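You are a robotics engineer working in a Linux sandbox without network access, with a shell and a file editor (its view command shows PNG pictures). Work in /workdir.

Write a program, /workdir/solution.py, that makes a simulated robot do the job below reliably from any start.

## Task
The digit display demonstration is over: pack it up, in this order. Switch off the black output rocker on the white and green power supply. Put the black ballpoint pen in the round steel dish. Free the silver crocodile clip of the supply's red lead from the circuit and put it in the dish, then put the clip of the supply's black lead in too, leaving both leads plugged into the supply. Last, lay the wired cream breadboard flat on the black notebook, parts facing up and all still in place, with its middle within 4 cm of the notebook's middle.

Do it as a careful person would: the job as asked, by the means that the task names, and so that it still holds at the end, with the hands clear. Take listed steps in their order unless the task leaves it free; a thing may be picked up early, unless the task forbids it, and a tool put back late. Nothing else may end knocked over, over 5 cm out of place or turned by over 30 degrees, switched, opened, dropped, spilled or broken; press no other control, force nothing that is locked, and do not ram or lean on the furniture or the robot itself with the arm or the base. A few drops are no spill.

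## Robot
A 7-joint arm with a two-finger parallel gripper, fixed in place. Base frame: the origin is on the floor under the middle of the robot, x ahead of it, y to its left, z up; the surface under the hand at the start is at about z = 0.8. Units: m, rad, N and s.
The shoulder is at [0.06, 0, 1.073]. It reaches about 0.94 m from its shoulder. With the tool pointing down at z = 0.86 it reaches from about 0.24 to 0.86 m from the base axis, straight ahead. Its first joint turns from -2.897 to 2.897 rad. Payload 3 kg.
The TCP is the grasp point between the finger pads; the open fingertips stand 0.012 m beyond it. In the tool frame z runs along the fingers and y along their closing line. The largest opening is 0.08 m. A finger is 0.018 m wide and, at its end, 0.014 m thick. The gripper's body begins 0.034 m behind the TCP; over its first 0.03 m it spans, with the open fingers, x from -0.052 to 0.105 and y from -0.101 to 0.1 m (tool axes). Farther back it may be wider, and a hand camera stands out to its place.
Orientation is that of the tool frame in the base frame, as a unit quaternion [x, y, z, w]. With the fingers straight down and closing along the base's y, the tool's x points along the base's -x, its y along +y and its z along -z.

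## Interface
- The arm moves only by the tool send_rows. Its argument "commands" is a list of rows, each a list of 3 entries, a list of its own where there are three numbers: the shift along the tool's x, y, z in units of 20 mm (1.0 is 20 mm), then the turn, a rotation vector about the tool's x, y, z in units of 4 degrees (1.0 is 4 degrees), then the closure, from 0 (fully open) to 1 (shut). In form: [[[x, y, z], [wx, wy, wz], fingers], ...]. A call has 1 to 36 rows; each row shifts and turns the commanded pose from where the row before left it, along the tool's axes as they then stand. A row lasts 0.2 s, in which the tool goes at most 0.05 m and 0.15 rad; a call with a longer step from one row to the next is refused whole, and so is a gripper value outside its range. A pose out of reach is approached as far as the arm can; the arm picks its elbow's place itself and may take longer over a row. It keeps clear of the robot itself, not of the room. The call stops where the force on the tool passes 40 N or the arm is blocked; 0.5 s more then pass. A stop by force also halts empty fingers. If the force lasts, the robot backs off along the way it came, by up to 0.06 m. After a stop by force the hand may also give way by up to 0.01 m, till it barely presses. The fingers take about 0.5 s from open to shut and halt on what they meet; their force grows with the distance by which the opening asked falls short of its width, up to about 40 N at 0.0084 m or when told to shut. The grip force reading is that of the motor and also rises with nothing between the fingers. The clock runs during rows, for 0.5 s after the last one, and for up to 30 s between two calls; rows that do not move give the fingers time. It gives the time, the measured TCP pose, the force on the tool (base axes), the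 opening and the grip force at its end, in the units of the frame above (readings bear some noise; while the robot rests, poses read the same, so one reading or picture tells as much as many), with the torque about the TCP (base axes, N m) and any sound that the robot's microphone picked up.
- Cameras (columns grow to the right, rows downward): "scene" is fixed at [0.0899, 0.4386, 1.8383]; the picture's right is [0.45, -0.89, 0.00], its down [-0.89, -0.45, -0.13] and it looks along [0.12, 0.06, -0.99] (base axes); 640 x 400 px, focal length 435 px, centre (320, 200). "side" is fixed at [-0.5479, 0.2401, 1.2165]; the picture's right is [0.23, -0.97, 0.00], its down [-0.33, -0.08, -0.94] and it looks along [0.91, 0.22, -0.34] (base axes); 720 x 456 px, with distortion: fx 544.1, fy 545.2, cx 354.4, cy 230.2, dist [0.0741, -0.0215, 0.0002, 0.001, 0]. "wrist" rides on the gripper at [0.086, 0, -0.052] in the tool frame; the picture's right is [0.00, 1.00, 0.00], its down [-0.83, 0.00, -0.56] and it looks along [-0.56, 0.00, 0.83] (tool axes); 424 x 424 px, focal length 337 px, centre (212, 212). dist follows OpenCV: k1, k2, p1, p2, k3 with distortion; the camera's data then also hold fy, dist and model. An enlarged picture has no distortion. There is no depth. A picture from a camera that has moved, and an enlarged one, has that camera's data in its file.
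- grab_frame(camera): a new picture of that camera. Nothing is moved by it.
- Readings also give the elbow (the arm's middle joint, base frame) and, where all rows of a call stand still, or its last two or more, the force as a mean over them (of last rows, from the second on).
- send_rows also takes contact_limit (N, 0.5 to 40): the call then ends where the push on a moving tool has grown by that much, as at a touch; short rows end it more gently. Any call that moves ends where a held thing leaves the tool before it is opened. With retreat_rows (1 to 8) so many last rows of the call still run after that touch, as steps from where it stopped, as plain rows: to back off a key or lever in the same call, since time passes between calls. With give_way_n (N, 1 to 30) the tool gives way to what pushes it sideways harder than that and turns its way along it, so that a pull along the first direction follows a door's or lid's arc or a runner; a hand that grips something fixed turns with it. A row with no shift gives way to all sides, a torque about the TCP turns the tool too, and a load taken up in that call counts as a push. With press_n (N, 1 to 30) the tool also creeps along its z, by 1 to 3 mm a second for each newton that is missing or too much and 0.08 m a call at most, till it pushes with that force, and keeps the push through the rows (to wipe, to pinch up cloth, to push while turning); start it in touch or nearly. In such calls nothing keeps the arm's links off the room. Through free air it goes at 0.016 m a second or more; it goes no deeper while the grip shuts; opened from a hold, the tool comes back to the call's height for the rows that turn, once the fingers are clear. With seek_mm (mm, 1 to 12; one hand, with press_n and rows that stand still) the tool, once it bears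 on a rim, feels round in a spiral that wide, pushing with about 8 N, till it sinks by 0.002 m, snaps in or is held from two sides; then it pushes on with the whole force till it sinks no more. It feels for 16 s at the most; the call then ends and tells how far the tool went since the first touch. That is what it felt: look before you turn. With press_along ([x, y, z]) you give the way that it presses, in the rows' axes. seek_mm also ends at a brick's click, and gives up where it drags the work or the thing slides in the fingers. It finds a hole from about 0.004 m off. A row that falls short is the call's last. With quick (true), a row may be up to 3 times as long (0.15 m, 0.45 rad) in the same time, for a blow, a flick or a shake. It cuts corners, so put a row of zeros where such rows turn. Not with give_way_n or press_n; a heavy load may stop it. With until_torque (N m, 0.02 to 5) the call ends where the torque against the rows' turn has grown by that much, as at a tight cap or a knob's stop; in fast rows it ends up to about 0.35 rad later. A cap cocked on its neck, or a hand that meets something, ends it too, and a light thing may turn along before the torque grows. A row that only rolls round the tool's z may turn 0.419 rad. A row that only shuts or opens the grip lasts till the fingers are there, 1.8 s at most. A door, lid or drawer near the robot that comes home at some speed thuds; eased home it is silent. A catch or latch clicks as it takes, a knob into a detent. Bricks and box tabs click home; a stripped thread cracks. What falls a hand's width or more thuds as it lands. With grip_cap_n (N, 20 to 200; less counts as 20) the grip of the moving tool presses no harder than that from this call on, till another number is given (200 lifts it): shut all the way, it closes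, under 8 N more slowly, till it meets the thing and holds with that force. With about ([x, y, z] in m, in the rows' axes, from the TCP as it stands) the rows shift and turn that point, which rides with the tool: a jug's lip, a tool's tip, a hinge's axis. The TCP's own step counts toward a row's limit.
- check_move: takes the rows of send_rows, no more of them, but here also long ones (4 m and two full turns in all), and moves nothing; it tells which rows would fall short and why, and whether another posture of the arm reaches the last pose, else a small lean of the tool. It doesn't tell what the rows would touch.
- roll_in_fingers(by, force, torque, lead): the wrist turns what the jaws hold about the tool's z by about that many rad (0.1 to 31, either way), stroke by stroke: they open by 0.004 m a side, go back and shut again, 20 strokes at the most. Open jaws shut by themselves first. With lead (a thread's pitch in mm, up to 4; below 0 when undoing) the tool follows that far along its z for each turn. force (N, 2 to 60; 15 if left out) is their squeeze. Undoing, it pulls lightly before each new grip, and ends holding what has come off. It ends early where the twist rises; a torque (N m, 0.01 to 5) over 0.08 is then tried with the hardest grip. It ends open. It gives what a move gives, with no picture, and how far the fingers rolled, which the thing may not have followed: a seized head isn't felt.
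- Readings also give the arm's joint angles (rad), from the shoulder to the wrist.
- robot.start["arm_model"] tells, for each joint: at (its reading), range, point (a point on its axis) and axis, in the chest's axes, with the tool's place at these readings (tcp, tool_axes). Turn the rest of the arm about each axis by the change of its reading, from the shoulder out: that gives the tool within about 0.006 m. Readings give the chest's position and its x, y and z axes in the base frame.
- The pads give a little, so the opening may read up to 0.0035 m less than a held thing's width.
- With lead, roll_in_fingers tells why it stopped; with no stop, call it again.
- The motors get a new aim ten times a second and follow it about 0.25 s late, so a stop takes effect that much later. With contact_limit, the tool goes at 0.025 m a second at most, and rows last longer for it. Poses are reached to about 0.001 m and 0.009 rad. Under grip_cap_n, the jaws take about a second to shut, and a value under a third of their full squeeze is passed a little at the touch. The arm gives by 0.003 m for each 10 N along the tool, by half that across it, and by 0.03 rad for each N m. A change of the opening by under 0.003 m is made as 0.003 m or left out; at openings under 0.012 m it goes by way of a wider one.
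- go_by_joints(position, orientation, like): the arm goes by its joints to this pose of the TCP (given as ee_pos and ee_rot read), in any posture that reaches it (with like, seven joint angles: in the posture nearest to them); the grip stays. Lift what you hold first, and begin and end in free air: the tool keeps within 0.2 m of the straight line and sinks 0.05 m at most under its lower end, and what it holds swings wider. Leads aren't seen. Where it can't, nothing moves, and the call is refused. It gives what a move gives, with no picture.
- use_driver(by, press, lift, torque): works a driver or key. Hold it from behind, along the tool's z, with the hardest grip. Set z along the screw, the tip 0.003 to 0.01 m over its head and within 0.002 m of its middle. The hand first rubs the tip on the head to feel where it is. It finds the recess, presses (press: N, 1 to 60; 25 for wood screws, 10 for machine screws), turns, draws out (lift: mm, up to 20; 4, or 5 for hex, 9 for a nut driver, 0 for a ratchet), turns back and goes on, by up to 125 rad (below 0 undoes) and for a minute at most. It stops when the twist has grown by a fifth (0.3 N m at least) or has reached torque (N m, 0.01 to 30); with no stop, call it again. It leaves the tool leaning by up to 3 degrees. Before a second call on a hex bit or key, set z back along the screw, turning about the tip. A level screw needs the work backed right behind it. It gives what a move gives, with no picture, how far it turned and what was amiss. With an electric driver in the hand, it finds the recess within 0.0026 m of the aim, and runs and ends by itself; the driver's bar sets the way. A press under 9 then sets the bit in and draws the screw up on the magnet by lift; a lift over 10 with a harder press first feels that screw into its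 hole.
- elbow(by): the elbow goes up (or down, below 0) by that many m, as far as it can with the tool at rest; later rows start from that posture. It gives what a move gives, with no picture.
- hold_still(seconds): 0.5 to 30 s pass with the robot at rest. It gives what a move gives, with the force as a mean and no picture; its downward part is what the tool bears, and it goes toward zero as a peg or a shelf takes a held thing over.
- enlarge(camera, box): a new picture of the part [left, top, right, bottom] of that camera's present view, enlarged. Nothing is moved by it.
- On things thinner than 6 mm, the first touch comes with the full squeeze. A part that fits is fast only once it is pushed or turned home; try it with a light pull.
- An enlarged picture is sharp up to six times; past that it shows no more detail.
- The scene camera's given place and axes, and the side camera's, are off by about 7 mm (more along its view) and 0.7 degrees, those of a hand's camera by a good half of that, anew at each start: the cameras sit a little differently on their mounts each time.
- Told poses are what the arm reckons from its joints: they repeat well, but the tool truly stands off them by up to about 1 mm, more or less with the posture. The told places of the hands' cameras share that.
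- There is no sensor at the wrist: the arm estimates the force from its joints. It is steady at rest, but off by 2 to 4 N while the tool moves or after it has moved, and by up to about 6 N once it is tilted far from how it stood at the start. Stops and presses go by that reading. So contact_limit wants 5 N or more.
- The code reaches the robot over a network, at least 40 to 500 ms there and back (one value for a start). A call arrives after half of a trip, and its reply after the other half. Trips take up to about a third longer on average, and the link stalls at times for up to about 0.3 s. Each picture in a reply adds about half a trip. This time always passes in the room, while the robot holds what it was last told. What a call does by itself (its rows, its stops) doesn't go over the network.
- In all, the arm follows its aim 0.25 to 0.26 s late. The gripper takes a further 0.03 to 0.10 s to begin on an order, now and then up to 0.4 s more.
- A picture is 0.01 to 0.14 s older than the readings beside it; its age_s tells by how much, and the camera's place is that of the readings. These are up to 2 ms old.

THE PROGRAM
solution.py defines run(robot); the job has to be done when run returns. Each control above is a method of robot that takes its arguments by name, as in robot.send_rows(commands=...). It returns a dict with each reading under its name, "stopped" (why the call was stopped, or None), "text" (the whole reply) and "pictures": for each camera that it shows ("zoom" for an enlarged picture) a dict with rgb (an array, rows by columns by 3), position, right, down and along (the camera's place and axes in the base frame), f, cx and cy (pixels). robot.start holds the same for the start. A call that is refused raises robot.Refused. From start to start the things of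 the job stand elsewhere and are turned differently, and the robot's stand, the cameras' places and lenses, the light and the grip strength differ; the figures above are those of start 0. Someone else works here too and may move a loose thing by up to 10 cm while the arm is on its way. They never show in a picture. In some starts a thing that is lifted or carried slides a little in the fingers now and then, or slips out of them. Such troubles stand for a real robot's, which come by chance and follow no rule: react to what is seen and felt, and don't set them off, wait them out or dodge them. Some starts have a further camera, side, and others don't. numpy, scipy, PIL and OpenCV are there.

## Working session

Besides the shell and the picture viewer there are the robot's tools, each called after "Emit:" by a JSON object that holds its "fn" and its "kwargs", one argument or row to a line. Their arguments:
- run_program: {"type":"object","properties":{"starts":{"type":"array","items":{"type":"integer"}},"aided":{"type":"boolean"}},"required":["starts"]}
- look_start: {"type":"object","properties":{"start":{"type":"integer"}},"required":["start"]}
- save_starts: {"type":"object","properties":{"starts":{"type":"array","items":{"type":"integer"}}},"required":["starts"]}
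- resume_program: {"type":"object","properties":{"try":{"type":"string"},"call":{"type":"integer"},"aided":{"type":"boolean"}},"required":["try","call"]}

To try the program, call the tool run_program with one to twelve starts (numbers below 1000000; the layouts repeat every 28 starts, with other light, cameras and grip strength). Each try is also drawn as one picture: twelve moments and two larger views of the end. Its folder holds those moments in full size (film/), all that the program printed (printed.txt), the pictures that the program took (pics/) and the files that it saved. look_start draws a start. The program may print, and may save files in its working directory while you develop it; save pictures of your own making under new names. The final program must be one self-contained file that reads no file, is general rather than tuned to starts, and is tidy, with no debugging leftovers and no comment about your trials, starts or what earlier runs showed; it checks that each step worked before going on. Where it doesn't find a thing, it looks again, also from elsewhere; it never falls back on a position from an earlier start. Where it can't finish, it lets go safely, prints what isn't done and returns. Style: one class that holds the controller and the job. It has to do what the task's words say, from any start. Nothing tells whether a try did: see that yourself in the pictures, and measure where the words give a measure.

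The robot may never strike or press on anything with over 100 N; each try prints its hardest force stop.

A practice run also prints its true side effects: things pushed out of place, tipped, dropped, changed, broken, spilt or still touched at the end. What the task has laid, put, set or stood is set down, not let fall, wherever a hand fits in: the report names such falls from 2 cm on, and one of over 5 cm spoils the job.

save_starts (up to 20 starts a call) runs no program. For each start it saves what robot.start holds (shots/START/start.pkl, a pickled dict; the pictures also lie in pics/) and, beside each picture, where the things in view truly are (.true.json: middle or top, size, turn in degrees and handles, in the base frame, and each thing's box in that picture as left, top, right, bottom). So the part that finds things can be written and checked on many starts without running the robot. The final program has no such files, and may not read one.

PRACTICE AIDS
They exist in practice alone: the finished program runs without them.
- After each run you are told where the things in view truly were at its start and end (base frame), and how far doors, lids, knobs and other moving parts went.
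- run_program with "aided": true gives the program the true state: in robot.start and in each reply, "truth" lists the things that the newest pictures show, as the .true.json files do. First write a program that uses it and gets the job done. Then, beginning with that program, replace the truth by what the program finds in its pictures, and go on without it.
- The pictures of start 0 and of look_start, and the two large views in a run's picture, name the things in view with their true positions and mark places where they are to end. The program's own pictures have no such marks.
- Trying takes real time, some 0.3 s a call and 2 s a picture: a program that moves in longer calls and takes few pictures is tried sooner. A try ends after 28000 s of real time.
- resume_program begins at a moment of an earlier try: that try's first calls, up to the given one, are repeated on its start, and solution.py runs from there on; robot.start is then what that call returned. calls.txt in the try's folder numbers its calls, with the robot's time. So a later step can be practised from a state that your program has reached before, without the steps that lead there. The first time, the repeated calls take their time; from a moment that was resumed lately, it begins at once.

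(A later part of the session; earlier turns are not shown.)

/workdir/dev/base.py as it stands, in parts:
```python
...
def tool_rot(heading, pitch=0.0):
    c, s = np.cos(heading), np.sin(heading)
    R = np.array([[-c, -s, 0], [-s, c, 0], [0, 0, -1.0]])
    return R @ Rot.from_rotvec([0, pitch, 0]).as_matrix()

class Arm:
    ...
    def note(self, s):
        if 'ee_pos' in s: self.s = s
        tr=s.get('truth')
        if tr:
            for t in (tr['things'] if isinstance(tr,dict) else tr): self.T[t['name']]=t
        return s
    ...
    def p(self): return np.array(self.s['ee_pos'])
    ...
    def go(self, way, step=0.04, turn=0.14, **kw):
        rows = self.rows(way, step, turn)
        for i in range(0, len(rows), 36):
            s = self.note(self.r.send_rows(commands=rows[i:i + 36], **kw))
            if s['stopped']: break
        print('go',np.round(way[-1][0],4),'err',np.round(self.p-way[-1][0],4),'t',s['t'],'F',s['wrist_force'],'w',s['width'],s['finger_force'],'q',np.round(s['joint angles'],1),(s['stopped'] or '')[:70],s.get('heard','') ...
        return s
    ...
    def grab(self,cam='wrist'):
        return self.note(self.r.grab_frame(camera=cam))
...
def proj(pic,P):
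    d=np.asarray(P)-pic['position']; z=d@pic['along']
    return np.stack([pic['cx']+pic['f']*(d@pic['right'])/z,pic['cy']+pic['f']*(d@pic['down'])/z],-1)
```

View /tmp/a.png

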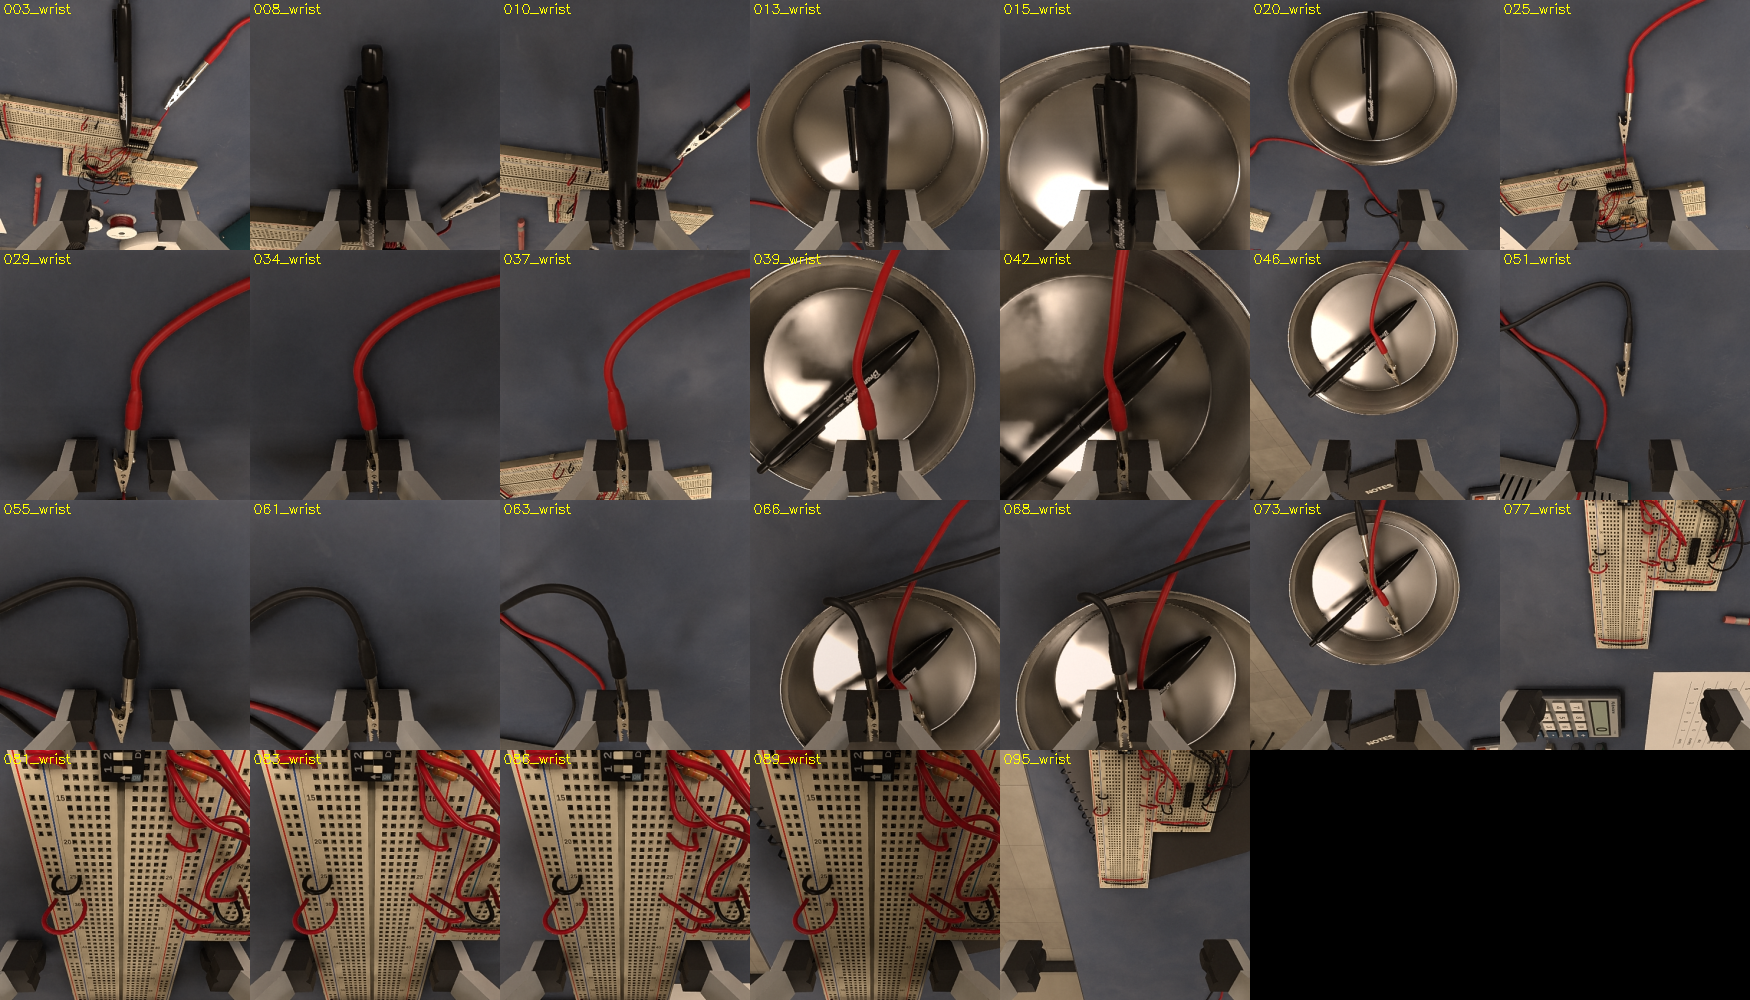

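View /tmp/m.png

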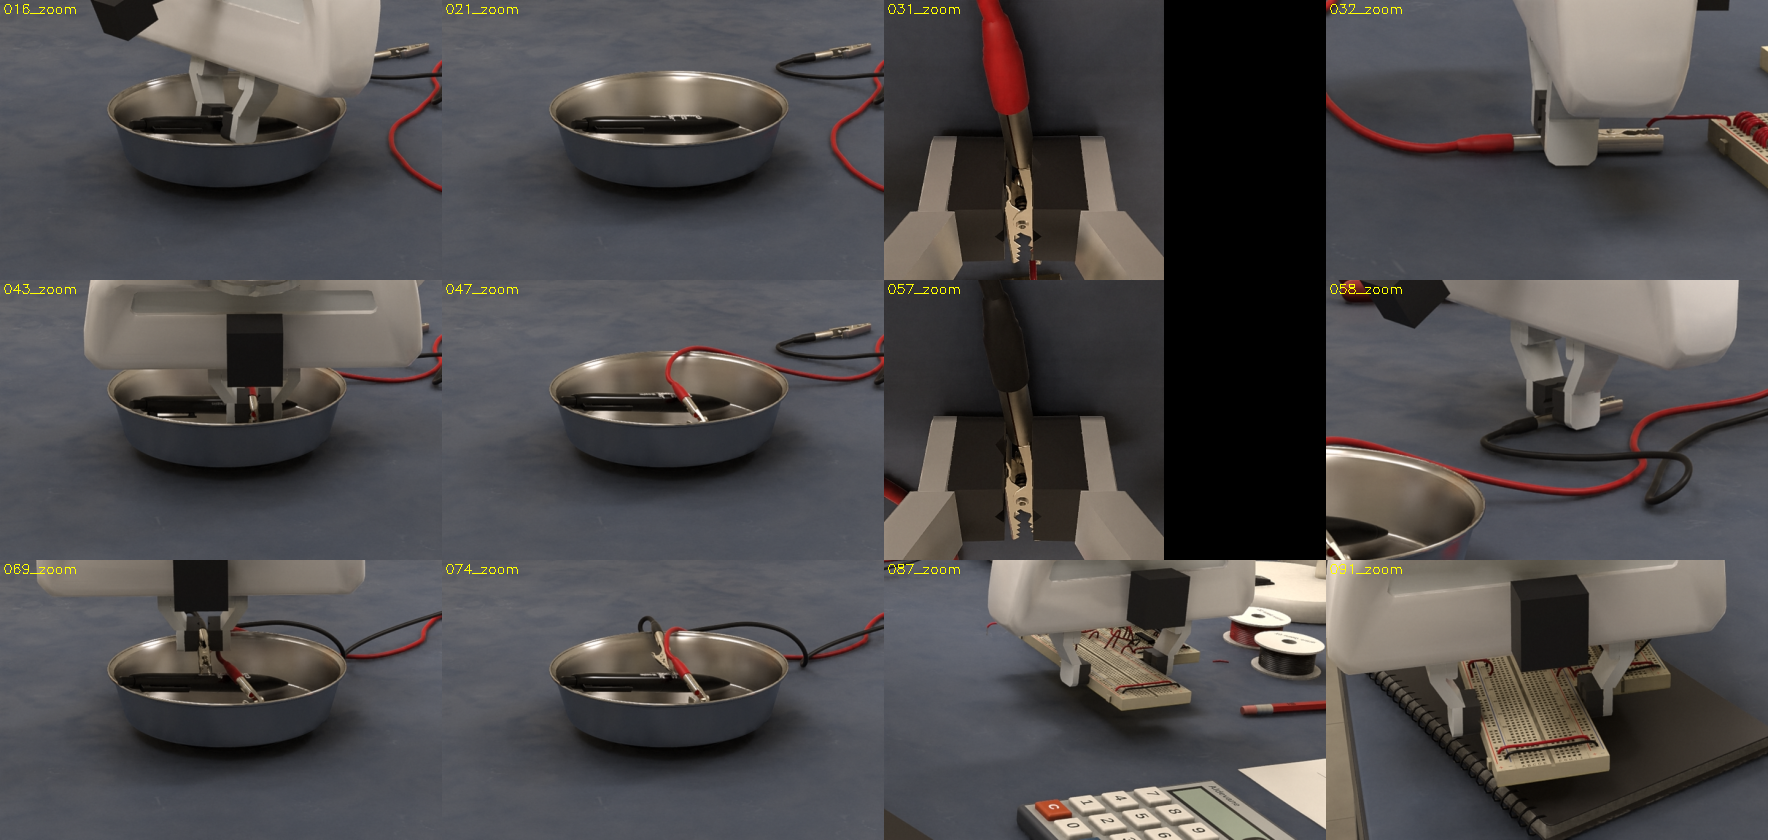

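```bash
cd /workdir; cat >> dev/base.py <<'E'
U=lambda h: np.array([np.cos(h),np.sin(h),0]); Z=np.array([0,0,1.]); rad=np.radians
SH=np.array([.06,0,1.073])
def at(p,z): return np.array([p[0],p[1],z])
def wrap(a): return (a+np.pi)%(2*np.pi)-np.pi
def bearing(p): return np.arctan2(p[1],p[0]-.06)
def stretch(p,R):
    v=p-.2072*R[:,2]-SH; al=v@R[:,2]
    return np.hypot(al,np.linalg.norm(v-al*R[:,2])-.088)
def lean(p,R):
    for t in np.arange(0,.9,.01):
        Q=Rot.from_rotvec(t*U(bearing(p)-np.pi/2)).as_matrix()@R
        if stretch(p,Q)<.711: break
    return Q
def rel(h,p): return (h-bearing(p)+rad(135))%(2*np.pi)-rad(135)
def travel(a,p,h,pitch=0,step=.04):
    R=a.R; p0=a.p; h0=np.arctan2(R[1,1],R[0,1])-np.pi/2
    t0=Rot.from_matrix(tool_rot(h0).T@R).as_rotvec(); t1=np.array([0,pitch,0])
    h0=bearing(p0)+rel(h0,p0); h=bearing(p)+rel(h,p)
    n=int(max(np.linalg.norm(p-p0)/step,(abs(h-h0)+np.linalg.norm(t1-t0))/.13))+1
    way=[]
    for k in range(1,n+1):
        s=k/n; q=p0+s*(p-p0); way.append((q,lean(q,tool_rot(h0+s*(h-h0))@Rot.from_rotvec(t0+s*(t1-t0)).as_matrix())))
    return a.go(way,step=step+.002)
E
cat > dev/e4.py <<'E'
def run(robot):
    a=Arm(robot); D={}
    b=a.T['wired breadboard']; y=np.radians(b['yaw']); c=np.array(b['centre']); c[2]=0
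    B=lambda x,yy,z: c+Rot.from_rotvec([0,0,y]).apply([x,yy,z])
    def zoom(cam,P,h):
        pic=robot.start['pictures'][cam]; u=proj(pic,P); h=h*pic['f']/((P-pic['position'])@pic['along'])
        return a.note(robot.enlarge(camera=cam,box=[int(max(0,u[0]-h)),int(max(0,u[1]-h)),int(min(640,u[0]+h)),int(min(400,u[1]+h))]))['pictures']['zoom']
    W=lambda: a.grab()['pictures']['wrist']
    H=y+np.pi/2
    D['scene']=robot.start['pictures']['scene']
    travel(a,B(0,-.2,1.0),H)
    for k,dh in enumerate((-1.4,0,1.4)):
        P=B(0,-.03,.92); travel(a,P,bearing(P)+dh); D['cal%d'%k]=W()
    travel(a,B(0,-.1,.93),H+.2); D['pen']=W()
    travel(a,B(-.058,-.11,.89),min(y+rad(256),bearing(B(-.058,-.11,.89))+rad(200))); D['red']=W()
    travel(a,B(0.05,-.3,1.0),H); D['scene2']=a.grab('scene')['pictures']['scene']; D['leads']=zoom('scene',B(-.24,-.08,.8),.2)
    n=np.array(a.T['notebook']['centre']); travel(a,at(n,1.05)-.07*U(bearing(n)),bearing(n),.2); D['nb']=W()
    d=np.array(a.T['steel parts dish']['centre']); travel(a,at(d,.95)-.02*U(bearing(d)),bearing(d)); D['dish']=W()
    t=a.T['black lead alligator clip']; P=np.array(t['centre']); h=rad(t['yaw']+90); h=bearing(P)+wrap(2*(h-bearing(P)))/2
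    travel(a,B(-.27,-.14,1.0),H,.25); D['wleads']=W()
    travel(a,B(-.27,-.14,.9),H);travel(a,at(P,.88),h); D['black']=W()
    travel(a,B(-.3,-.1,.95),H,-.3); travel(a,B(-.32,.07,.96),H,-.35); D['supply']=W()
    travel(a,B(-.295,.085,.925),H,-.35); D['rocker']=W()
    travel(a,B(-.3,-.1,.95),H,-.3)
    D['T']=a.T
    pickle.dump(D,open('data.pkl','wb'))
    print(' '*3000)
E
cat dev/base.py dev/e4.py > solution.py
```

```text
(no output)
```

Emit:
{"fn": "run_program", "kwargs": {
  "starts": [56,71],
  "aided": true
}}

```text
start 56: the program ran to its end; ended at 41 s after 29 calls; force stops 0; side effects: none; picture: runs/006_start56/film.png
truly, at the start (base frame, m): supply output switch middle [0.342, 0.781, 0.87], turned to 10.0 degrees (shut -10.0, open 10.0); ballpoint pen middle [0.418, 0.441, 0.811], turned -122.0 degrees; steel parts dish middle [0.021, 0.486, 0.821], turned 160.0 degrees; red lead alligator clip middle [0.364, 0.467, 0.803], turned -59.0 degrees; black lead alligator clip middle [0.252, 0.715, 0.803], turned -10.0 degrees; wired breadboard middle [0.483, 0.504, 0.804], turned -45.0 degrees; notebook middle [0.364, 0.218, 0.806], turned -123.0 degrees; pen click button middle [0.381, 0.383, 0.804], slid to -0.0 (shut 0.0, open 0.006); red lead clip jaw middle [0.385, 0.473, 0.804], turned to -0.0 degrees (shut 0.0, open 21.0); supply wire middle [0.406, 0.488, 0.807], turned -45.0 degrees; bench lamp head middle [0.434, 0.717, 1.201], turned to -0.0 degrees (shut 0.0, open 45.0); ten-way switch block middle [0.443, 0.505, 0.81], turned -45.0 degrees; bit eight jumper middle [0.48, 0.505, 0.817], turned -45.0 degrees; bit four jumper middle [0.479, 0.508, 0.816], turned -45.0 degrees; tall unused rail jumper middle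 [0.494, 0.483, 0.813], turned -45.0 degrees; bit two jumper middle [0.478, 0.508, 0.813], turned -45.0 degrees
truly, at the end (base frame, m): supply output switch middle [0.342, 0.781, 0.87], turned to 10.0 degrees (shut -10.0, open 10.0); ballpoint pen middle [0.418, 0.441, 0.811], turned -122.0 degrees; steel parts dish middle [0.021, 0.486, 0.821], turned 160.0 degrees; red lead alligator clip middle [0.364, 0.467, 0.803], turned -59.0 degrees; black lead alligator clip middle [0.252, 0.715, 0.803], turned -10.0 degrees; wired breadboard middle [0.483, 0.504, 0.804], turned -45.0 degrees; notebook middle [0.364, 0.218, 0.806], turned -123.0 degrees; red supply lead middle [0.228, 0.636, 0.814]; black supply lead middle [0.234, 0.68, 0.815]; black lead clip jaw middle [0.261, 0.735, 0.804], turned to -2.2 degrees (shut 0.0, open 21.0); black supply lead plug middle [0.298, 0.811, 0.874], turned -45.0 degrees; red supply lead plug middle [0.274, 0.835, 0.874], turned -45.0 degrees; current limit selector middle [0.343, 0.832, 0.873], turned to 80.0 degrees (shut 0.0, open 120.0); supply mains switch middle [0.245, 0.878, 0.87], turned to 10.0 degrees (shut -10.0, open 10.0); voltage selector middle [0.295, 0.88, 0.873], turned to 80.0 degrees (shut 0.0, open 160.0); bench power supply middle [0.325, 0.863, 0.834], turned -45.0 degrees
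truly, parts that move: supply output switch turns from -10 (shut) to 10 (open) degrees: 10 at the start, 10 to 10 on the way, 10 at the end; pen click button slides from 0 (shut) to 6 (open) mm: -0 at the start, -0 to -0 on the way, -0 at the end; red lead clip jaw turns from 0 (shut) to 21 (open) degrees: -0 at the start, -0 to -0 on the way, -0 at the end; bench lamp head turns from 0 (shut) to 45 (open) degrees: -0 at the start, -0 to -0 on the way, -0 at the end; calculator clear key slides from 0 (shut) to 2 (open) mm: -0 at the start, -0 to -0 on the way, -0 at the end; calculator one key slides from 0 (shut) to 2 (open) mm: -0 at the start, -0 to -0 on the way, -0 at the end; calculator zero key slides from 0 (shut) to 2 (open) mm: -0 at the start, -0 to -0 on the way, -0 at the end; calculator two key slides from 0 (shut) to 2 (open) mm: -0 at the start, -0 to -0 on the way, -0 at the end

start 71: the program ran to its end; ended at 46 s after 29 calls; force stops 0; side effects: none; picture: runs/006_start71/film.png
truly, at the start (base frame, m): supply output switch middle [0.09, 0.894, 0.87], turned to 10.0 degrees (shut -10.0, open 10.0); ballpoint pen middle [0.384, 0.708, 0.811], turned -77.0 degrees; steel parts dish middle [0.037, 0.485, 0.821], turned 145.0 degrees; red lead alligator clip middle [0.327, 0.688, 0.803], turned -14.0 degrees; black lead alligator clip middle [0.13, 0.798, 0.804], turned -73.0 degrees; wired breadboard middle [0.385, 0.798, 0.804], turned 0.0 degrees; notebook middle [0.392, 0.443, 0.806], turned -160.0 degrees; red supply lead middle [0.112, 0.711, 0.814]
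truly, at the end (base frame, m): supply output switch middle [0.09, 0.894, 0.87], turned to 10.0 degrees (shut -10.0, open 10.0); ballpoint pen middle [0.384, 0.708, 0.811], turned -77.0 degrees; steel parts dish middle [0.037, 0.485, 0.821], turned 145.0 degrees; red lead alligator clip middle [0.327, 0.688, 0.803], turned -14.0 degrees; black lead alligator clip middle [0.13, 0.798, 0.804], turned -73.0 degrees; wired breadboard middle [0.385, 0.798, 0.804], turned 0.0 degrees; notebook middle [0.392, 0.443, 0.806], turned -160.0 degrees; red supply lead middle [0.112, 0.711, 0.814]; black supply lead middle [0.087, 0.794, 0.815]; black lead clip jaw middle [0.152, 0.799, 0.804], turned to -2.2 degrees (shut 0.0, open 21.0); black supply lead plug middle [0.037, 0.884, 0.874], turned 0.0 degrees; red supply lead plug middle [0.003, 0.884, 0.874], turned 0.0 degrees; current limit selector middle [0.054, 0.931, 0.873], turned to 80.0 degrees (shut 0.0, open 120.0); supply mains switch middle [-0.048, 0.894, 0.87], turned to 10.0 degrees (shut -10.0, open 10.0); voltage selector middle [-0.014, 0.931, 0.873], turned to 80.0 degrees (shut 0.0, open 160.0); bench power supply middle [0.02, 0.94, 0.834], turned 0.0 degrees
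truly, parts that move: supply output switch turns from -10 (shut) to 10 (open) degrees: 10 at the start, 10 to 10 on the way, 10 at the end; pen click button slides from 0 (shut) to 6 (open) mm: -0 at the start, -0 to -0 on the way, -0 at the end; red lead clip jaw turns from 0 (shut) to 21 (open) degrees: 0 at the start, 0 to 0 on the way, 0 at the end; calculator clear key slides from 0 (shut) to 2 (open) mm: -0 at the start, -0 to -0 on the way, -0 at the end; calculator one key slides from 0 (shut) to 2 (open) mm: -0 at the start, -0 to -0 on the way, -0 at the end; calculator zero key slides from 0 (shut) to 2 (open) mm: -0 at the start, -0 to -0 on the way, -0 at the end; calculator two key slides from 0 (shut) to 2 (open) mm: -0 at the start, -0 to -0 on the way, -0 at the end; calculator four key slides from 0 (shut) to 2 (open) mm: -0 at the start, -0 to -0 on the way, -0 at the end
```

```bash
cd /workdir; ls runs runs/*start71; cut -c1-170 runs/*start71/printed.txt
```

```text
runs:
003_start3
004_start5
005_start1
006_start56
006_start71

runs/006_start71:
calls.txt
data.pkl
film
film.png
pics
printed.txt
solution.py
go [0.385 0.598 1.   ] err [ 0.0003 -0.0003  0.0004] t 3.2 F [-0.1, 0.5, 0.8] w 0.0801 0.0 q [ 0.9  0.5  0.2  1.6 -0.1  1.1 -0.4]  
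go [0.385 0.768 0.92 ] err [ 0.0005  0.0001 -0.0001] t 6.7 F [-0.4, -0.9, 0.9] w 0.0801 0.0 q [ 1.2  1.1 -0.1  0.8  0.1  1.1  1.4]  
go [0.385 0.768 0.92 ] err [ 0.0009  0.     -0.0006] t 10.1 F [0.0, 1.4, -0.9] w 0.0801 0.1 q [ 1.1  1.1  0.1  0.8 -0.1  1.1  0. ]  
go [0.385 0.768 0.92 ] err [-0.0002  0.0003 -0.0005] t 13.6 F [-0.5, 1.3, 0.5] w 0.0801 0.1 q [ 1.   1.1  0.3  0.8 -0.3  1.1 -1.3]  
go [0.385 0.698 0.93 ] err [ 0.0002  0.0005 -0.0008] t 15.8 F [0.0, 2.0, 0.6] w 0.0801 0.1 q [ 1.   0.9  0.2  1.1 -0.2  1.2 -0.6]  
go [0.327 0.688 0.89 ] err [ 0.0005 -0.0005  0.0001] t 20.7 F [1.5, 1.4, -0.9] w 0.0801 0.1 q [ 0.8  0.9  0.6  1.3 -0.6  1.1 -3. ]  
go [0.435 0.498 1.   ] err [-0.0014 -0.0002 -0.0003] t 26.0 F [-0.3, 0.5, 0.3] w 0.0801 0.0 q [ 0.7  0.3  0.2  1.9 -0.1  1.  -0.6]  
go [0.35  0.387 1.05 ] err [0.0003 0.     0.0001] t 28.2 F [0.2, 1.1, -1.1] w 0.0801 0.0 q [ 0.7 -0.1  0.2  2.2  0.   1.2 -0. ]  
go [0.0379 0.465  0.95  ] err [-0.0004 -0.      0.0013] t 30.9 F [0.3, -0.1, 1.5] w 0.0801 0.1 q [ 1.  -0.1  0.6  2.5  0.1  0.7 -0. ]  
go [0.115 0.658 1.   ] err [-0.0004  0.0006  0.0009] t 32.7 F [-0.7, -0.2, 0.6] w 0.0801 0.0 q [ 1.2  0.6  0.4  1.4 -0.2  1.4  0.1]  
go [0.115 0.658 0.9  ] err [ 0.0004 -0.0002 -0.0006] t 34.8 F [0.2, 0.9, 0.4] w 0.0801 0.1 q [ 1.1  0.6  0.4  1.8 -0.3  0.9  0.1]  
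go [0.13  0.798 0.88 ] err [-0.0006  0.0006  0.0009] t 37.4 F [-0.6, -0.2, 0.5] w 0.0801 0.0 q [ 1.4  1.1  0.1  0.8 -0.1  1.2  1.2]  
go [0.085 0.698 0.95 ] err [ 0.0007 -0.0003 -0.0002] t 40.7 F [0.3, 1.1, -0.1] w 0.0801 0.1 q [ 1.1  0.5  0.4  1.8 -0.3  0.6  0.2]  
go [0.065 0.868 0.96 ] err [-0.0014  0.0001  0.0001] t 42.4 F [-1.5, 1.3, 0.0] w 0.0801 0.1 q [ 1.4  1.1  0.4  0.8 -0.4  0.9  0.1]  
go [0.09  0.883 0.925] err [0.0005 0.0001 0.0006] t 43.5 F [-1.1, -0.4, -0.1] w 0.0801 0.1 q [ 1.4  1.2  0.3  0.8 -0.4  0.8  0.1]  
go [0.085 0.698 0.95 ] err [-0.0003 -0.0004 -0.0007] t 46.0 F [-1.7, -0.3, -0.5] w 0.0801 0.0 q [ 1.1  0.5  0.4  1.8 -0.3  0.6  0.2]  
                                                                                                                                                                          
```

Emit:
{"fn": "run_program", "kwargs": {
  "starts": [58,60,61,66,72,75,67,70],
  "aided": true
}}

```text
start 58: the program ran to its end; ended at 47 s after 29 calls; force stops 0; side effects: none; picture: runs/007_start58/film.png
truly, at the start (base frame, m): supply output switch middle [0.625, 0.569, 0.87], turned to 10.0 degrees (shut -10.0, open 10.0); ballpoint pen middle [0.701, 0.229, 0.811], turned -122.0 degrees; steel parts dish middle [0.37, 0.207, 0.821], turned -20.0 degrees; red lead alligator clip middle [0.647, 0.255, 0.803], turned -59.0 degrees; black lead alligator clip middle [0.449, 0.532, 0.806], turned -86.0 degrees; wired breadboard middle [0.765, 0.292, 0.804], turned -45.0 degrees; notebook middle [0.682, -0.085, 0.806], turned 130.0 degrees; black supply lead middle [0.467, 0.533, 0.835]; red supply lead middle [0.511, 0.423, 0.813]; black lead clip jaw middle [0.471, 0.528, 0.808], turned to -2.2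 degrees (shut 0.0, open 21.0); pliers middle [0.259, 0.701, 0.808], turned 35.0 degrees
truly, at the end (base frame, m): supply output switch middle [0.625, 0.569, 0.87], turned to 10.0 degrees (shut -10.0, open 10.0); ballpoint pen middle [0.701, 0.229, 0.811], turned -122.0 degrees; steel parts dish middle [0.37, 0.207, 0.821], turned -20.0 degrees; red lead alligator clip middle [0.647, 0.255, 0.804], turned -59.0 degrees; black lead alligator clip middle [0.458, 0.528, 0.809], turned -85.0 degrees; wired breadboard middle [0.765, 0.292, 0.804], turned -45.0 degrees; notebook middle [0.682, -0.085, 0.806], turned 130.0 degrees; red supply lead middle [0.512, 0.423, 0.813]; black supply lead middle [0.468, 0.532, 0.835]; black lead clip jaw middle [0.48, 0.524, 0.812], turned to -2.2 degrees (shut 0.0, open 21.0); black supply lead plug middle [0.581, 0.599, 0.874], turned -45.0 degrees; red supply lead plug middle [0.557, 0.623, 0.874], turned -45.0 degrees; current limit selector middle [0.626, 0.62, 0.873], turned to 80.0 degrees (shut 0.0, open 120.0); supply mains switch middle [0.527, 0.667, 0.87], turned to 10.0 degrees (shut -10.0, open 10.0); voltage selector middle [0.577, 0.668, 0.873], turned to 80.0 degrees (shut 0.0, open 160.0); bench power supply middle [0.608, 0.651, 0.834], turned -45.0 degrees
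truly, parts that move: supply output switch turns from -10 (shut) to 10 (open) degrees: 10 at the start, 10 to 10 on the way, 10 at the end; black lead clip jaw turns from 0 (shut) to 21 (open) degrees: -2.2 at the start, -2.2 to -2.2 on the way, -2.2 at the end; pen click button slides from 0 (shut) to 6 (open) mm: -0 at the start, -0 to -0 on the way, -0 at the end; red lead clip jaw turns from 0 (shut) to 21 (open) degrees: 0.1 at the start, 0.1 to 0.1 on the way, 0.1 at the end; calculator clear key slides from 0 (shut) to 2 (open) mm: -0 at the start, -0 to -0 on the way, -0 at the end; calculator one key slides from 0 (shut) to 2 (open) mm: -0 at the start, -0 to -0 on the way, -0 at the end; calculator zero key slides from 0 (shut) to 2 (open) mm: -0 at the start, -0 to -0 on the way, -0 at the end; calculator two key slides from 0 (shut) to 2 (open) mm: -0 at the start, -0 to -0 on the way, -0 at the end

start 60: the program ran to its end; ended at 56 s after 29 calls; force stops 0; side effects: none; picture: runs/007_start60/film.png
truly, at the start (base frame, m): supply output switch middle [0.554, 0.569, 0.87], turned to 10.0 degrees (shut -10.0, open 10.0); ballpoint pen middle [0.63, 0.229, 0.811], turned -122.0 degrees; steel parts dish middle [0.293, 0.267, 0.821], turned 18.0 degrees; red lead alligator clip middle [0.576, 0.255, 0.803], turned -59.0 degrees; black lead alligator clip middle [0.427, 0.514, 0.806], turned -146.0 degrees; wired breadboard middle [0.695, 0.292, 0.804], turned -45.0 degrees; notebook middle [0.67, -0.111, 0.806], turned -135.0 degrees; red supply lead middle [0.441, 0.425, 0.813]; black lead clip jaw middle [0.434, 0.493, 0.804], turned to -2.2 degrees (shut 0.0, open 21.0); black supply lead middle [0.448, 0.535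, 0.819]; pliers middle [0.189, 0.701, 0.808], turned 35.0 degrees
truly, at the end (base frame, m): supply output switch middle [0.554, 0.569, 0.87], turned to 10.0 degrees (shut -10.0, open 10.0); ballpoint pen middle [0.63, 0.229, 0.811], turned -122.0 degrees; steel parts dish middle [0.293, 0.267, 0.821], turned 18.0 degrees; red lead alligator clip middle [0.576, 0.255, 0.803], turned -59.0 degrees; black lead alligator clip middle [0.427, 0.514, 0.806], turned -146.0 degrees; wired breadboard middle [0.695, 0.292, 0.804], turned -45.0 degrees; notebook middle [0.67, -0.111, 0.806], turned -135.0 degrees; red supply lead middle [0.441, 0.425, 0.813]; black lead clip jaw middle [0.434, 0.493, 0.804], turned to -2.2 degrees (shut 0.0, open 21.0); black supply lead middle [0.448, 0.535, 0.819]; black supply lead plug middle [0.51, 0.599, 0.874], turned -45.0 degrees; red supply lead plug middle [0.486, 0.623, 0.874], turned -45.0 degrees; current limit selector middle [0.555, 0.62, 0.873], turned to 80.0 degrees (shut 0.0, open 120.0); supply mains switch middle [0.457, 0.667, 0.87], turned to 10.0 degrees (shut -10.0, open 10.0); voltage selector middle [0.507, 0.668, 0.873], turned to 80.0 degrees (shut 0.0, open 160.0); bench power supply middle [0.537, 0.651, 0.834], turned -45.0 degrees
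truly, parts that move: supply output switch turns from -10 (shut) to 10 (open) degrees: 10 at the start, 10 to 10 on the way, 10 at the end; black lead clip jaw turns from 0 (shut) to 21 (open) degrees: -2.2 at the start, -2.2 to -2.2 on the way, -2.2 at the end; red lead clip jaw turns from 0 (shut) to 21 (open) degrees: 0.1 at the start, 0.1 to 0.1 on the way, 0.1 at the end; calculator clear key slides from 0 (shut) to 2 (open) mm: -0 at the start, -0 to -0 on the way, -0 at the end; calculator one key slides from 0 (shut) to 2 (open) mm: -0 at the start, -0 to -0 on the way, -0 at the end; calculator four key slides from 0 (shut) to 2 (open) mm: -0 at the start, -0 to -0 on the way, -0 at the end; calculator zero key slides from 0 (shut) to 2 (open) mm: -0 at the start, -0 to -0 on the way, -0 at the end; pen click button slides from 0 (shut) to 6 (open) mm: -0 at the start, -0 to -0 on the way, -0 at the end

start 61: the program ran to its end; ended at 49 s after 29 calls; force stops 0; side effects: none; picture: runs/007_start61/film.png
truly, at the start (base frame, m): supply output switch middle [0.04, 0.844, 0.87], turned to 10.0 degrees (shut -10.0, open 10.0); ballpoint pen middle [0.334, 0.658, 0.811], turned -77.0 degrees; steel parts dish middle [0.141, 0.401, 0.821], turned 5.0 degrees; red lead alligator clip middle [0.277, 0.638, 0.803], turned -14.0 degrees; black lead alligator clip middle [0.092, 0.656, 0.806], turned 128.0 degrees; wired breadboard middle [0.335, 0.748, 0.804], turned 0.0 degrees; notebook middle [0.365, 0.386, 0.806], turned -70.0 degrees
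truly, at the end (base frame, m): supply output switch middle [0.04, 0.844, 0.87], turned to 10.0 degrees (shut -10.0, open 10.0); ballpoint pen middle [0.334, 0.658, 0.811], turned -77.0 degrees; steel parts dish middle [0.141, 0.401, 0.821], turned 5.0 degrees; red lead alligator clip middle [0.277, 0.638, 0.803], turned -14.0 degrees; black lead alligator clip middle [0.092, 0.656, 0.806], turned 128.0 degrees; wired breadboard middle [0.335, 0.748, 0.804], turned 0.0 degrees; notebook middle [0.365, 0.386, 0.806], turned -70.0 degrees; red supply lead middle [0.062, 0.661, 0.814]; black lead clip jaw middle [0.072, 0.647, 0.807], turned to -2.2 degrees (shut 0.0, open 21.0); black supply lead middle [0.074, 0.699, 0.815]; black supply lead plug middle [-0.013, 0.834, 0.874], turned 0.0 degrees; red supply lead plug middle [-0.047, 0.834, 0.874], turned 0.0 degrees; current limit selector middle [0.004, 0.881, 0.873], turned to 80.0 degrees (shut 0.0, open 120.0); supply mains switch middle [-0.098, 0.844, 0.87], turned to 10.0 degrees (shut -10.0, open 10.0); voltage selector middle [-0.064, 0.881, 0.873], turned to 80.0 degrees (shut 0.0, open 160.0); bench power supply middle [-0.03, 0.89, 0.834], turned 0.0 degrees
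truly, parts that move: supply output switch turns from -10 (shut) to 10 (open) degrees: 10 at the start, 10 to 10 on the way, 10 at the end; red lead clip jaw turns from 0 (shut) to 21 (open) degrees: 0 at the start, 0 to 0 on the way, 0 at the end; pen click button slides from 0 (shut) to 6 (open) mm: -0 at the start, -0 to -0 on the way, -0 at the end; calculator clear key slides from 0 (shut) to 2 (open) mm: -0 at the start, -0 to -0 on the way, -0 at the end; calculator one key slides from 0 (shut) to 2 (open) mm: -0 at the start, -0 to -0 on the way, -0 at the end; calculator zero key slides from 0 (shut) to 2 (open) mm: -0 at the start, -0 to -0 on the way, -0 at the end; calculator two key slides from 0 (shut) to 2 (open) mm: -0 at the start, -0 to -0 on the way, -0 at the end; calculator four key slides from 0 (shut) to 2 (open) mm: -0 at the start, -0 to -0 on the way, -0 at the end

start 66: the program ran to its end; ended at 55 s after 29 calls; force stops 0; side effects: none; picture: runs/007_start66/film.png
truly, at the start (base frame, m): supply output switch middle [0.625, 0.569, 0.87], turned to 10.0 degrees (shut -10.0, open 10.0); ballpoint pen middle [0.701, 0.229, 0.811], turned -122.0 degrees; steel parts dish middle [0.333, 0.347, 0.821], turned 126.0 degrees; red lead alligator clip middle [0.647, 0.255, 0.803], turned -59.0 degrees; black lead alligator clip middle [0.509, 0.535, 0.805], turned -66.0 degrees; wired breadboard middle [0.766, 0.292, 0.804], turned -45.0 degrees; notebook middle [0.592, -0.013, 0.806], turned -169.0 degrees; red supply lead middle [0.511, 0.423, 0.814]
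truly, at the end (base frame, m): supply output switch middle [0.625, 0.569, 0.87], turned to 10.0 degrees (shut -10.0, open 10.0); ballpoint pen middle [0.701, 0.229, 0.811], turned -122.0 degrees; steel parts dish middle [0.333, 0.347, 0.821], turned 126.0 degrees; red lead alligator clip middle [0.647, 0.255, 0.803], turned -59.0 degrees; black lead alligator clip middle [0.509, 0.535, 0.805], turned -66.0 degrees; wired breadboard middle [0.766, 0.292, 0.804], turned -45.0 degrees; notebook middle [0.592, -0.013, 0.806], turned -169.0 degrees; red supply lead middle [0.511, 0.423, 0.814]; black supply lead middle [0.474, 0.496, 0.816]; black lead clip jaw middle [0.531, 0.539, 0.804], turned to -2.2 degrees (shut 0.0, open 21.0); black supply lead plug middle [0.581, 0.599, 0.874], turned -45.0 degrees; red supply lead plug middle [0.557, 0.623, 0.874], turned -45.0 degrees; current limit selector middle [0.626, 0.62, 0.873], turned to 80.0 degrees (shut 0.0, open 120.0); supply mains switch middle [0.528, 0.666, 0.87], turned to 10.0 degrees (shut -10.0, open 10.0); voltage selector middle [0.578, 0.668, 0.873], turned to 80.0 degrees (shut 0.0, open 160.0); bench power supply middle [0.608, 0.651, 0.834], turned -45.0 degrees
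truly, parts that move: supply output switch turns from -10 (shut) to 10 (open) degrees: 10 at the start, 10 to 10 on the way, 10 at the end; pen click button slides from 0 (shut) to 6 (open) mm: -0 at the start, -0 to -0 on the way, -0 at the end; red lead clip jaw turns from 0 (shut) to 21 (open) degrees: 0 at the start, 0 to 0 on the way, 0 at the end; calculator clear key slides from 0 (shut) to 2 (open) mm: -0 at the start, -0 to -0 on the way, -0 at the end; calculator one key slides from 0 (shut) to 2 (open) mm: -0 at the start, -0 to -0 on the way, -0 at the end; calculator zero key slides from 0 (shut) to 2 (open) mm: -0 at the start, -0 to -0 on the way, -0 at the end; calculator two key slides from 0 (shut) to 2 (open) mm: -0 at the start, -0 to -0 on the way, -0 at the end; calculator four key slides from 0 (shut) to 2 (open) mm: -0 at the start, -0 to -0 on the way, -0 at the end

start 72: the program ran to its end; ended at 50 s after 29 calls; force stops 0; side effects: none; picture: runs/007_start72/film.png
truly, at the start (base frame, m): supply output switch middle [0.09, 0.844, 0.87], turned to 10.0 degrees (shut -10.0, open 10.0); ballpoint pen middle [0.384, 0.658, 0.811], turned -77.0 degrees; steel parts dish middle [0.058, 0.448, 0.821], turned 4.0 degrees; red lead alligator clip middle [0.327, 0.638, 0.803], turned -14.0 degrees; black lead alligator clip middle [0.245, 0.607, 0.805], turned 5.0 degrees; wired breadboard middle [0.385, 0.748, 0.804], turned 0.0 degrees; notebook middle [0.586, 0.378, 0.806], turned 71.0 degrees
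truly, at the end (base frame, m): supply output switch middle [0.09, 0.844, 0.87], turned to 10.0 degrees (shut -10.0, open 10.0); ballpoint pen middle [0.384, 0.658, 0.811], turned -77.0 degrees; steel parts dish middle [0.058, 0.448, 0.821], turned 4.0 degrees; red lead alligator clip middle [0.327, 0.638, 0.803], turned -14.0 degrees; black lead alligator clip middle [0.245, 0.607, 0.805], turned 5.0 degrees; wired breadboard middle [0.385, 0.748, 0.804], turned 0.0 degrees; notebook middle [0.586, 0.378, 0.806], turned 71.0 degrees; red supply lead middle [0.112, 0.661, 0.814]; black supply lead middle [0.127, 0.678, 0.817]; black supply lead plug middle [0.037, 0.834, 0.874], turned 0.0 degrees; red supply lead plug middle [0.003, 0.834, 0.874], turned 0.0 degrees; black lead clip jaw middle [0.249, 0.629, 0.804], turned to -2.2 degrees (shut 0.0, open 21.0); current limit selector middle [0.054, 0.881, 0.873], turned to 80.0 degrees (shut 0.0, open 120.0); supply mains switch middle [-0.048, 0.844, 0.87], turned to 10.0 degrees (shut -10.0, open 10.0); voltage selector middle [-0.014, 0.881, 0.873], turned to 80.0 degrees (shut 0.0, open 160.0); bench power supply middle [0.02, 0.89, 0.834], turned 0.0 degrees
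truly, parts that move: supply output switch turns from -10 (shut) to 10 (open) degrees: 10 at the start, 10 to 10 on the way, 10 at the end; red lead clip jaw turns from 0 (shut) to 21 (open) degrees: 0 at the start, 0 to 0 on the way, 0 at the end; black lead clip jaw turns from 0 (shut) to 21 (open) degrees: -2.2 at the start, -2.2 to -2.2 on the way, -2.2 at the end; calculator clear key slides from 0 (shut) to 2 (open) mm: -0 at the start, -0 to -0 on the way, -0 at the end; calculator one key slides from 0 (shut) to 2 (open) mm: -0 at the start, -0 to -0 on the way, -0 at the end; calculator four key slides from 0 (shut) to 2 (open) mm: -0 at the start, -0 to -0 on the way, -0 at the end; pen click button slides from 0 (shut) to 6 (open) mm: -0 at the start, -0 to -0 on the way, -0 at the end; calculator zero key slides from 0 (shut) to 2 (open) mm: -0 at the start, -0 to -0 on the way, -0 at the end

start 75: the program ran to its end; ended at 46 s after 29 calls; force stops 0; side effects: none; picture: runs/007_start75/film.png
truly, at the start (base frame, m): supply output switch middle [0.09, 0.794, 0.87], turned to 10.0 degrees (shut -10.0, open 10.0); ballpoint pen middle [0.384, 0.608, 0.811], turned -77.0 degrees; steel parts dish middle [0.236, 0.395, 0.821], turned -92.0 degrees; red lead alligator clip middle [0.327, 0.588, 0.803], turned -14.0 degrees; black lead alligator clip middle [0.342, 0.511, 0.804], turned 104.0 degrees; wired breadboard middle [0.385, 0.698, 0.804], turned 0.0 degrees; notebook middle [0.634, 0.366, 0.806], turned 8.0 degrees; black lead clip jaw middle [0.32, 0.511, 0.804], turned to -2.2 degrees (shut 0.0, open 21.0); pen click button middle [0.399, 0.541, 0.804], slid to -0.0 (shut 0.0, open 0.006); calculator clear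 key middle [0.591, 0.541, 0.816], slid to -0.0 (shut 0.0, open 0.002); red lead clip jaw middle [0.338, 0.607, 0.804], turned to 0.1 degrees (shut 0.0, open 21.0); calculator zero key middle [0.614, 0.541, 0.816], slid to -0.0 (shut 0.0, open 0.002); calculator one key middle [0.591, 0.564, 0.816], slid to -0.0 (shut 0.0, open 0.002); supply wire middle [0.342, 0.632, 0.807], turned 0.0 degrees; calculator equals key middle [0.637, 0.541, 0.816], slid to -0.0 (shut 0.0, open 0.002); calculator two key middle [0.614, 0.564, 0.816], slid to -0.0 (shut 0.0, open 0.002)
truly, at the end (base frame, m): supply output switch middle [0.09, 0.794, 0.87], turned to 10.0 degrees (shut -10.0, open 10.0); ballpoint pen middle [0.384, 0.608, 0.811], turned -77.0 degrees; steel parts dish middle [0.236, 0.395, 0.821], turned -92.0 degrees; red lead alligator clip middle [0.327, 0.588, 0.803], turned -14.0 degrees; black lead alligator clip middle [0.342, 0.511, 0.804], turned 104.0 degrees; wired breadboard middle [0.385, 0.698, 0.804], turned 0.0 degrees; notebook middle [0.634, 0.366, 0.806], turned 8.0 degrees; red supply lead middle [0.112, 0.611, 0.814]; black supply lead middle [0.209, 0.646, 0.821]; black supply lead plug middle [0.037, 0.784, 0.874], turned 0.0 degrees; red supply lead plug middle [0.003, 0.784, 0.874], turned 0.0 degrees; current limit selector middle [0.054, 0.831, 0.873], turned to 80.0 degrees (shut 0.0, open 120.0); supply mains switch middle [-0.048, 0.794, 0.87], turned to 10.0 degrees (shut -10.0, open 10.0); voltage selector middle [-0.014, 0.831, 0.873], turned to 80.0 degrees (shut 0.0, open 160.0); bench power supply middle [0.02, 0.84, 0.834], turned 0.0 degrees; black lead clip jaw middle [0.32, 0.511, 0.804], turned to -2.2 degrees (shut 0.0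, open 21.0)
truly, parts that move: supply output switch turns from -10 (shut) to 10 (open) degrees: 10 at the start, 10 to 10 on the way, 10 at the end; black lead clip jaw turns from 0 (shut) to 21 (open) degrees: -2.2 at the start, -2.2 to -2.2 on the way, -2.2 at the end; pen click button slides from 0 (shut) to 6 (open) mm: -0 at the start, -0 to -0 on the way, -0 at the end; calculator clear key slides from 0 (shut) to 2 (open) mm: -0 at the start, -0 to -0 on the way, -0 at the end; red lead clip jaw turns from 0 (shut) to 21 (open) degrees: 0.1 at the start, 0.1 to 0.1 on the way, 0.1 at the end; calculator zero key slides from 0 (shut) to 2 (open) mm: -0 at the start, -0 to -0 on the way, -0 at the end; calculator one key slides from 0 (shut) to 2 (open) mm: -0 at the start, -0 to -0 on the way, -0 at the end; calculator equals key slides from 0 (shut) to 2 (open) mm: -0 at the start, -0 to -0 on the way, -0 at the end

start 67: the program ran to its end; ended at 47 s after 29 calls; force stops 0; side effects: none; picture: runs/007_start67/film.png
truly, at the start (base frame, m): supply output switch middle [0.744, 0.01, 0.87], turned to 10.0 degrees (shut -10.0, open 10.0); ballpoint pen middle [0.558, -0.284, 0.811], turned -167.0 degrees; steel parts dish middle [0.341, -0.174, 0.821], turned -75.0 degrees; red lead alligator clip middle [0.538, -0.227, 0.803], turned -104.0 degrees; black lead alligator clip middle [0.563, -0.092, 0.804], turned 126.0 degrees; wired breadboard middle [0.648, -0.285, 0.804], turned -90.0 degrees; notebook middle [0.289, -0.406, 0.806], turned -110.0 degrees; red supply lead middle [0.561, -0.012, 0.814]
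truly, at the end (base frame, m): supply output switch middle [0.744, 0.01, 0.87], turned to 10.0 degrees (shut -10.0, open 10.0); ballpoint pen middle [0.558, -0.284, 0.811], turned -167.0 degrees; steel parts dish middle [0.341, -0.174, 0.821], turned -75.0 degrees; red lead alligator clip middle [0.538, -0.227, 0.803], turned -104.0 degrees; black lead alligator clip middle [0.563, -0.092, 0.804], turned 126.0 degrees; wired breadboard middle [0.648, -0.285, 0.804], turned -90.0 degrees; notebook middle [0.289, -0.406, 0.806], turned -110.0 degrees; red supply lead middle [0.561, -0.012, 0.814]; black supply lead middle [0.603, -0.021, 0.815]; black lead clip jaw middle [0.543, -0.099, 0.804], turned to -2.2 degrees (shut 0.0, open 21.0); black supply lead plug middle [0.734, 0.063, 0.874], turned -90.0 degrees; red supply lead plug middle [0.734, 0.097, 0.874], turned -90.0 degrees; current limit selector middle [0.781, 0.046, 0.873], turned to 80.0 degrees (shut 0.0, open 120.0); supply mains switch middle [0.744, 0.148, 0.87], turned to 10.0 degrees (shut -10.0, open 10.0); voltage selector middle [0.781, 0.114, 0.873], turned to 80.0 degrees (shut 0.0, open 160.0); bench power supply middle [0.79, 0.08, 0.834], turned -90.0 degrees
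truly, parts that move: supply output switch turns from -10 (shut) to 10 (open) degrees: 10 at the start, 10 to 10 on the way, 10 at the end; calculator clear key slides from 0 (shut) to 2 (open) mm: -0 at the start, -0 to -0 on the way, -0 at the end; red lead clip jaw turns from 0 (shut) to 21 (open) degrees: 0.1 at the start, 0.1 to 0.1 on the way, 0.1 at the end; pen click button slides from 0 (shut) to 6 (open) mm: -0 at the start, -0 to -0 on the way, -0 at the end; calculator one key slides from 0 (shut) to 2 (open) mm: -0 at the start, -0 to -0 on the way, -0 at the end; calculator zero key slides from 0 (shut) to 2 (open) mm: -0 at the start, -0 to -0 on the way, -0 at the end; calculator two key slides from 0 (shut) to 2 (open) mm: -0 at the start, -0 to -0 on the way, -0 at the end; calculator four key slides from 0 (shut) to 2 (open) mm: -0 at the start, -0 to -0 on the way, -0 at the end

start 70: the program ran to its end; ended at 44 s after 29 calls; force stops 0; side effects: none; picture: runs/007_start70/film.png
truly, at the start (base frame, m): supply output switch middle [0.09, 0.844, 0.87], turned to 10.0 degrees (shut -10.0, open 10.0); ballpoint pen middle [0.384, 0.658, 0.811], turned -77.0 degrees; steel parts dish middle [0.095, 0.413, 0.821], turned -105.0 degrees; red lead alligator clip middle [0.327, 0.638, 0.803], turned -14.0 degrees; black lead alligator clip middle [0.031, 0.723, 0.804], turned 140.0 degrees; wired breadboard middle [0.385, 0.748, 0.804], turned 0.0 degrees; notebook middle [0.639, 0.425, 0.806], turned -9.0 degrees; pen click button middle [0.399, 0.591, 0.804], slid to -0.0 (shut 0.0, open 0.006); red supply lead middle [0.111, 0.661, 0.814]; red lead clip jaw middle [0.338, 0.657, 0.804], turned to 0.1 degrees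 (shut 0.0, open 21.0)
truly, at the end (base frame, m): supply output switch middle [0.09, 0.844, 0.87], turned to 10.0 degrees (shut -10.0, open 10.0); ballpoint pen middle [0.384, 0.658, 0.811], turned -77.0 degrees; steel parts dish middle [0.095, 0.413, 0.821], turned -105.0 degrees; red lead alligator clip middle [0.327, 0.638, 0.803], turned -14.0 degrees; black lead alligator clip middle [0.031, 0.723, 0.804], turned 140.0 degrees; wired breadboard middle [0.385, 0.748, 0.804], turned 0.0 degrees; notebook middle [0.639, 0.425, 0.806], turned -9.0 degrees; red supply lead middle [0.111, 0.661, 0.814]; black supply lead middle [0.075, 0.738, 0.816]; black lead clip jaw middle [0.012, 0.71, 0.804], turned to -1.5 degrees (shut 0.0, open 21.0); black supply lead plug middle [0.037, 0.834, 0.874], turned 0.0 degrees; red supply lead plug middle [0.003, 0.834, 0.874], turned 0.0 degrees; current limit selector middle [0.054, 0.881, 0.873], turned to 80.0 degrees (shut 0.0, open 120.0); supply mains switch middle [-0.048, 0.844, 0.87], turned to 10.0 degrees (shut -10.0, open 10.0); voltage selector middle [-0.014, 0.881, 0.873], turned to 80.0 degrees (shut 0.0, open 160.0); bench power supply middle [0.02, 0.89, 0.834], turned 0.0 degrees
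truly, parts that move: supply output switch turns from -10 (shut) to 10 (open) degrees: 10 at the start, 10 to 10 on the way, 10 at the end; pen click button slides from 0 (shut) to 6 (open) mm: -0 at the start, -0 to -0 on the way, -0 at the end; red lead clip jaw turns from 0 (shut) to 21 (open) degrees: 0.1 at the start, 0.1 to 0.1 on the way, 0.1 at the end; calculator clear key slides from 0 (shut) to 2 (open) mm: -0 at the start, -0 to -0 on the way, -0 at the end; calculator one key slides from 0 (shut) to 2 (open) mm: -0 at the start, -0 to -0 on the way, -0 at the end; calculator zero key slides from 0 (shut) to 2 (open) mm: -0 at the start, -0 to -0 on the way, -0 at the end; calculator two key slides from 0 (shut) to 2 (open) mm: -0 at the start, -0 to -0 on the way, -0 at the end; calculator four key slides from 0 (shut) to 2 (open) mm: -0 at the start, -0 to -0 on the way, -0 at the end
```

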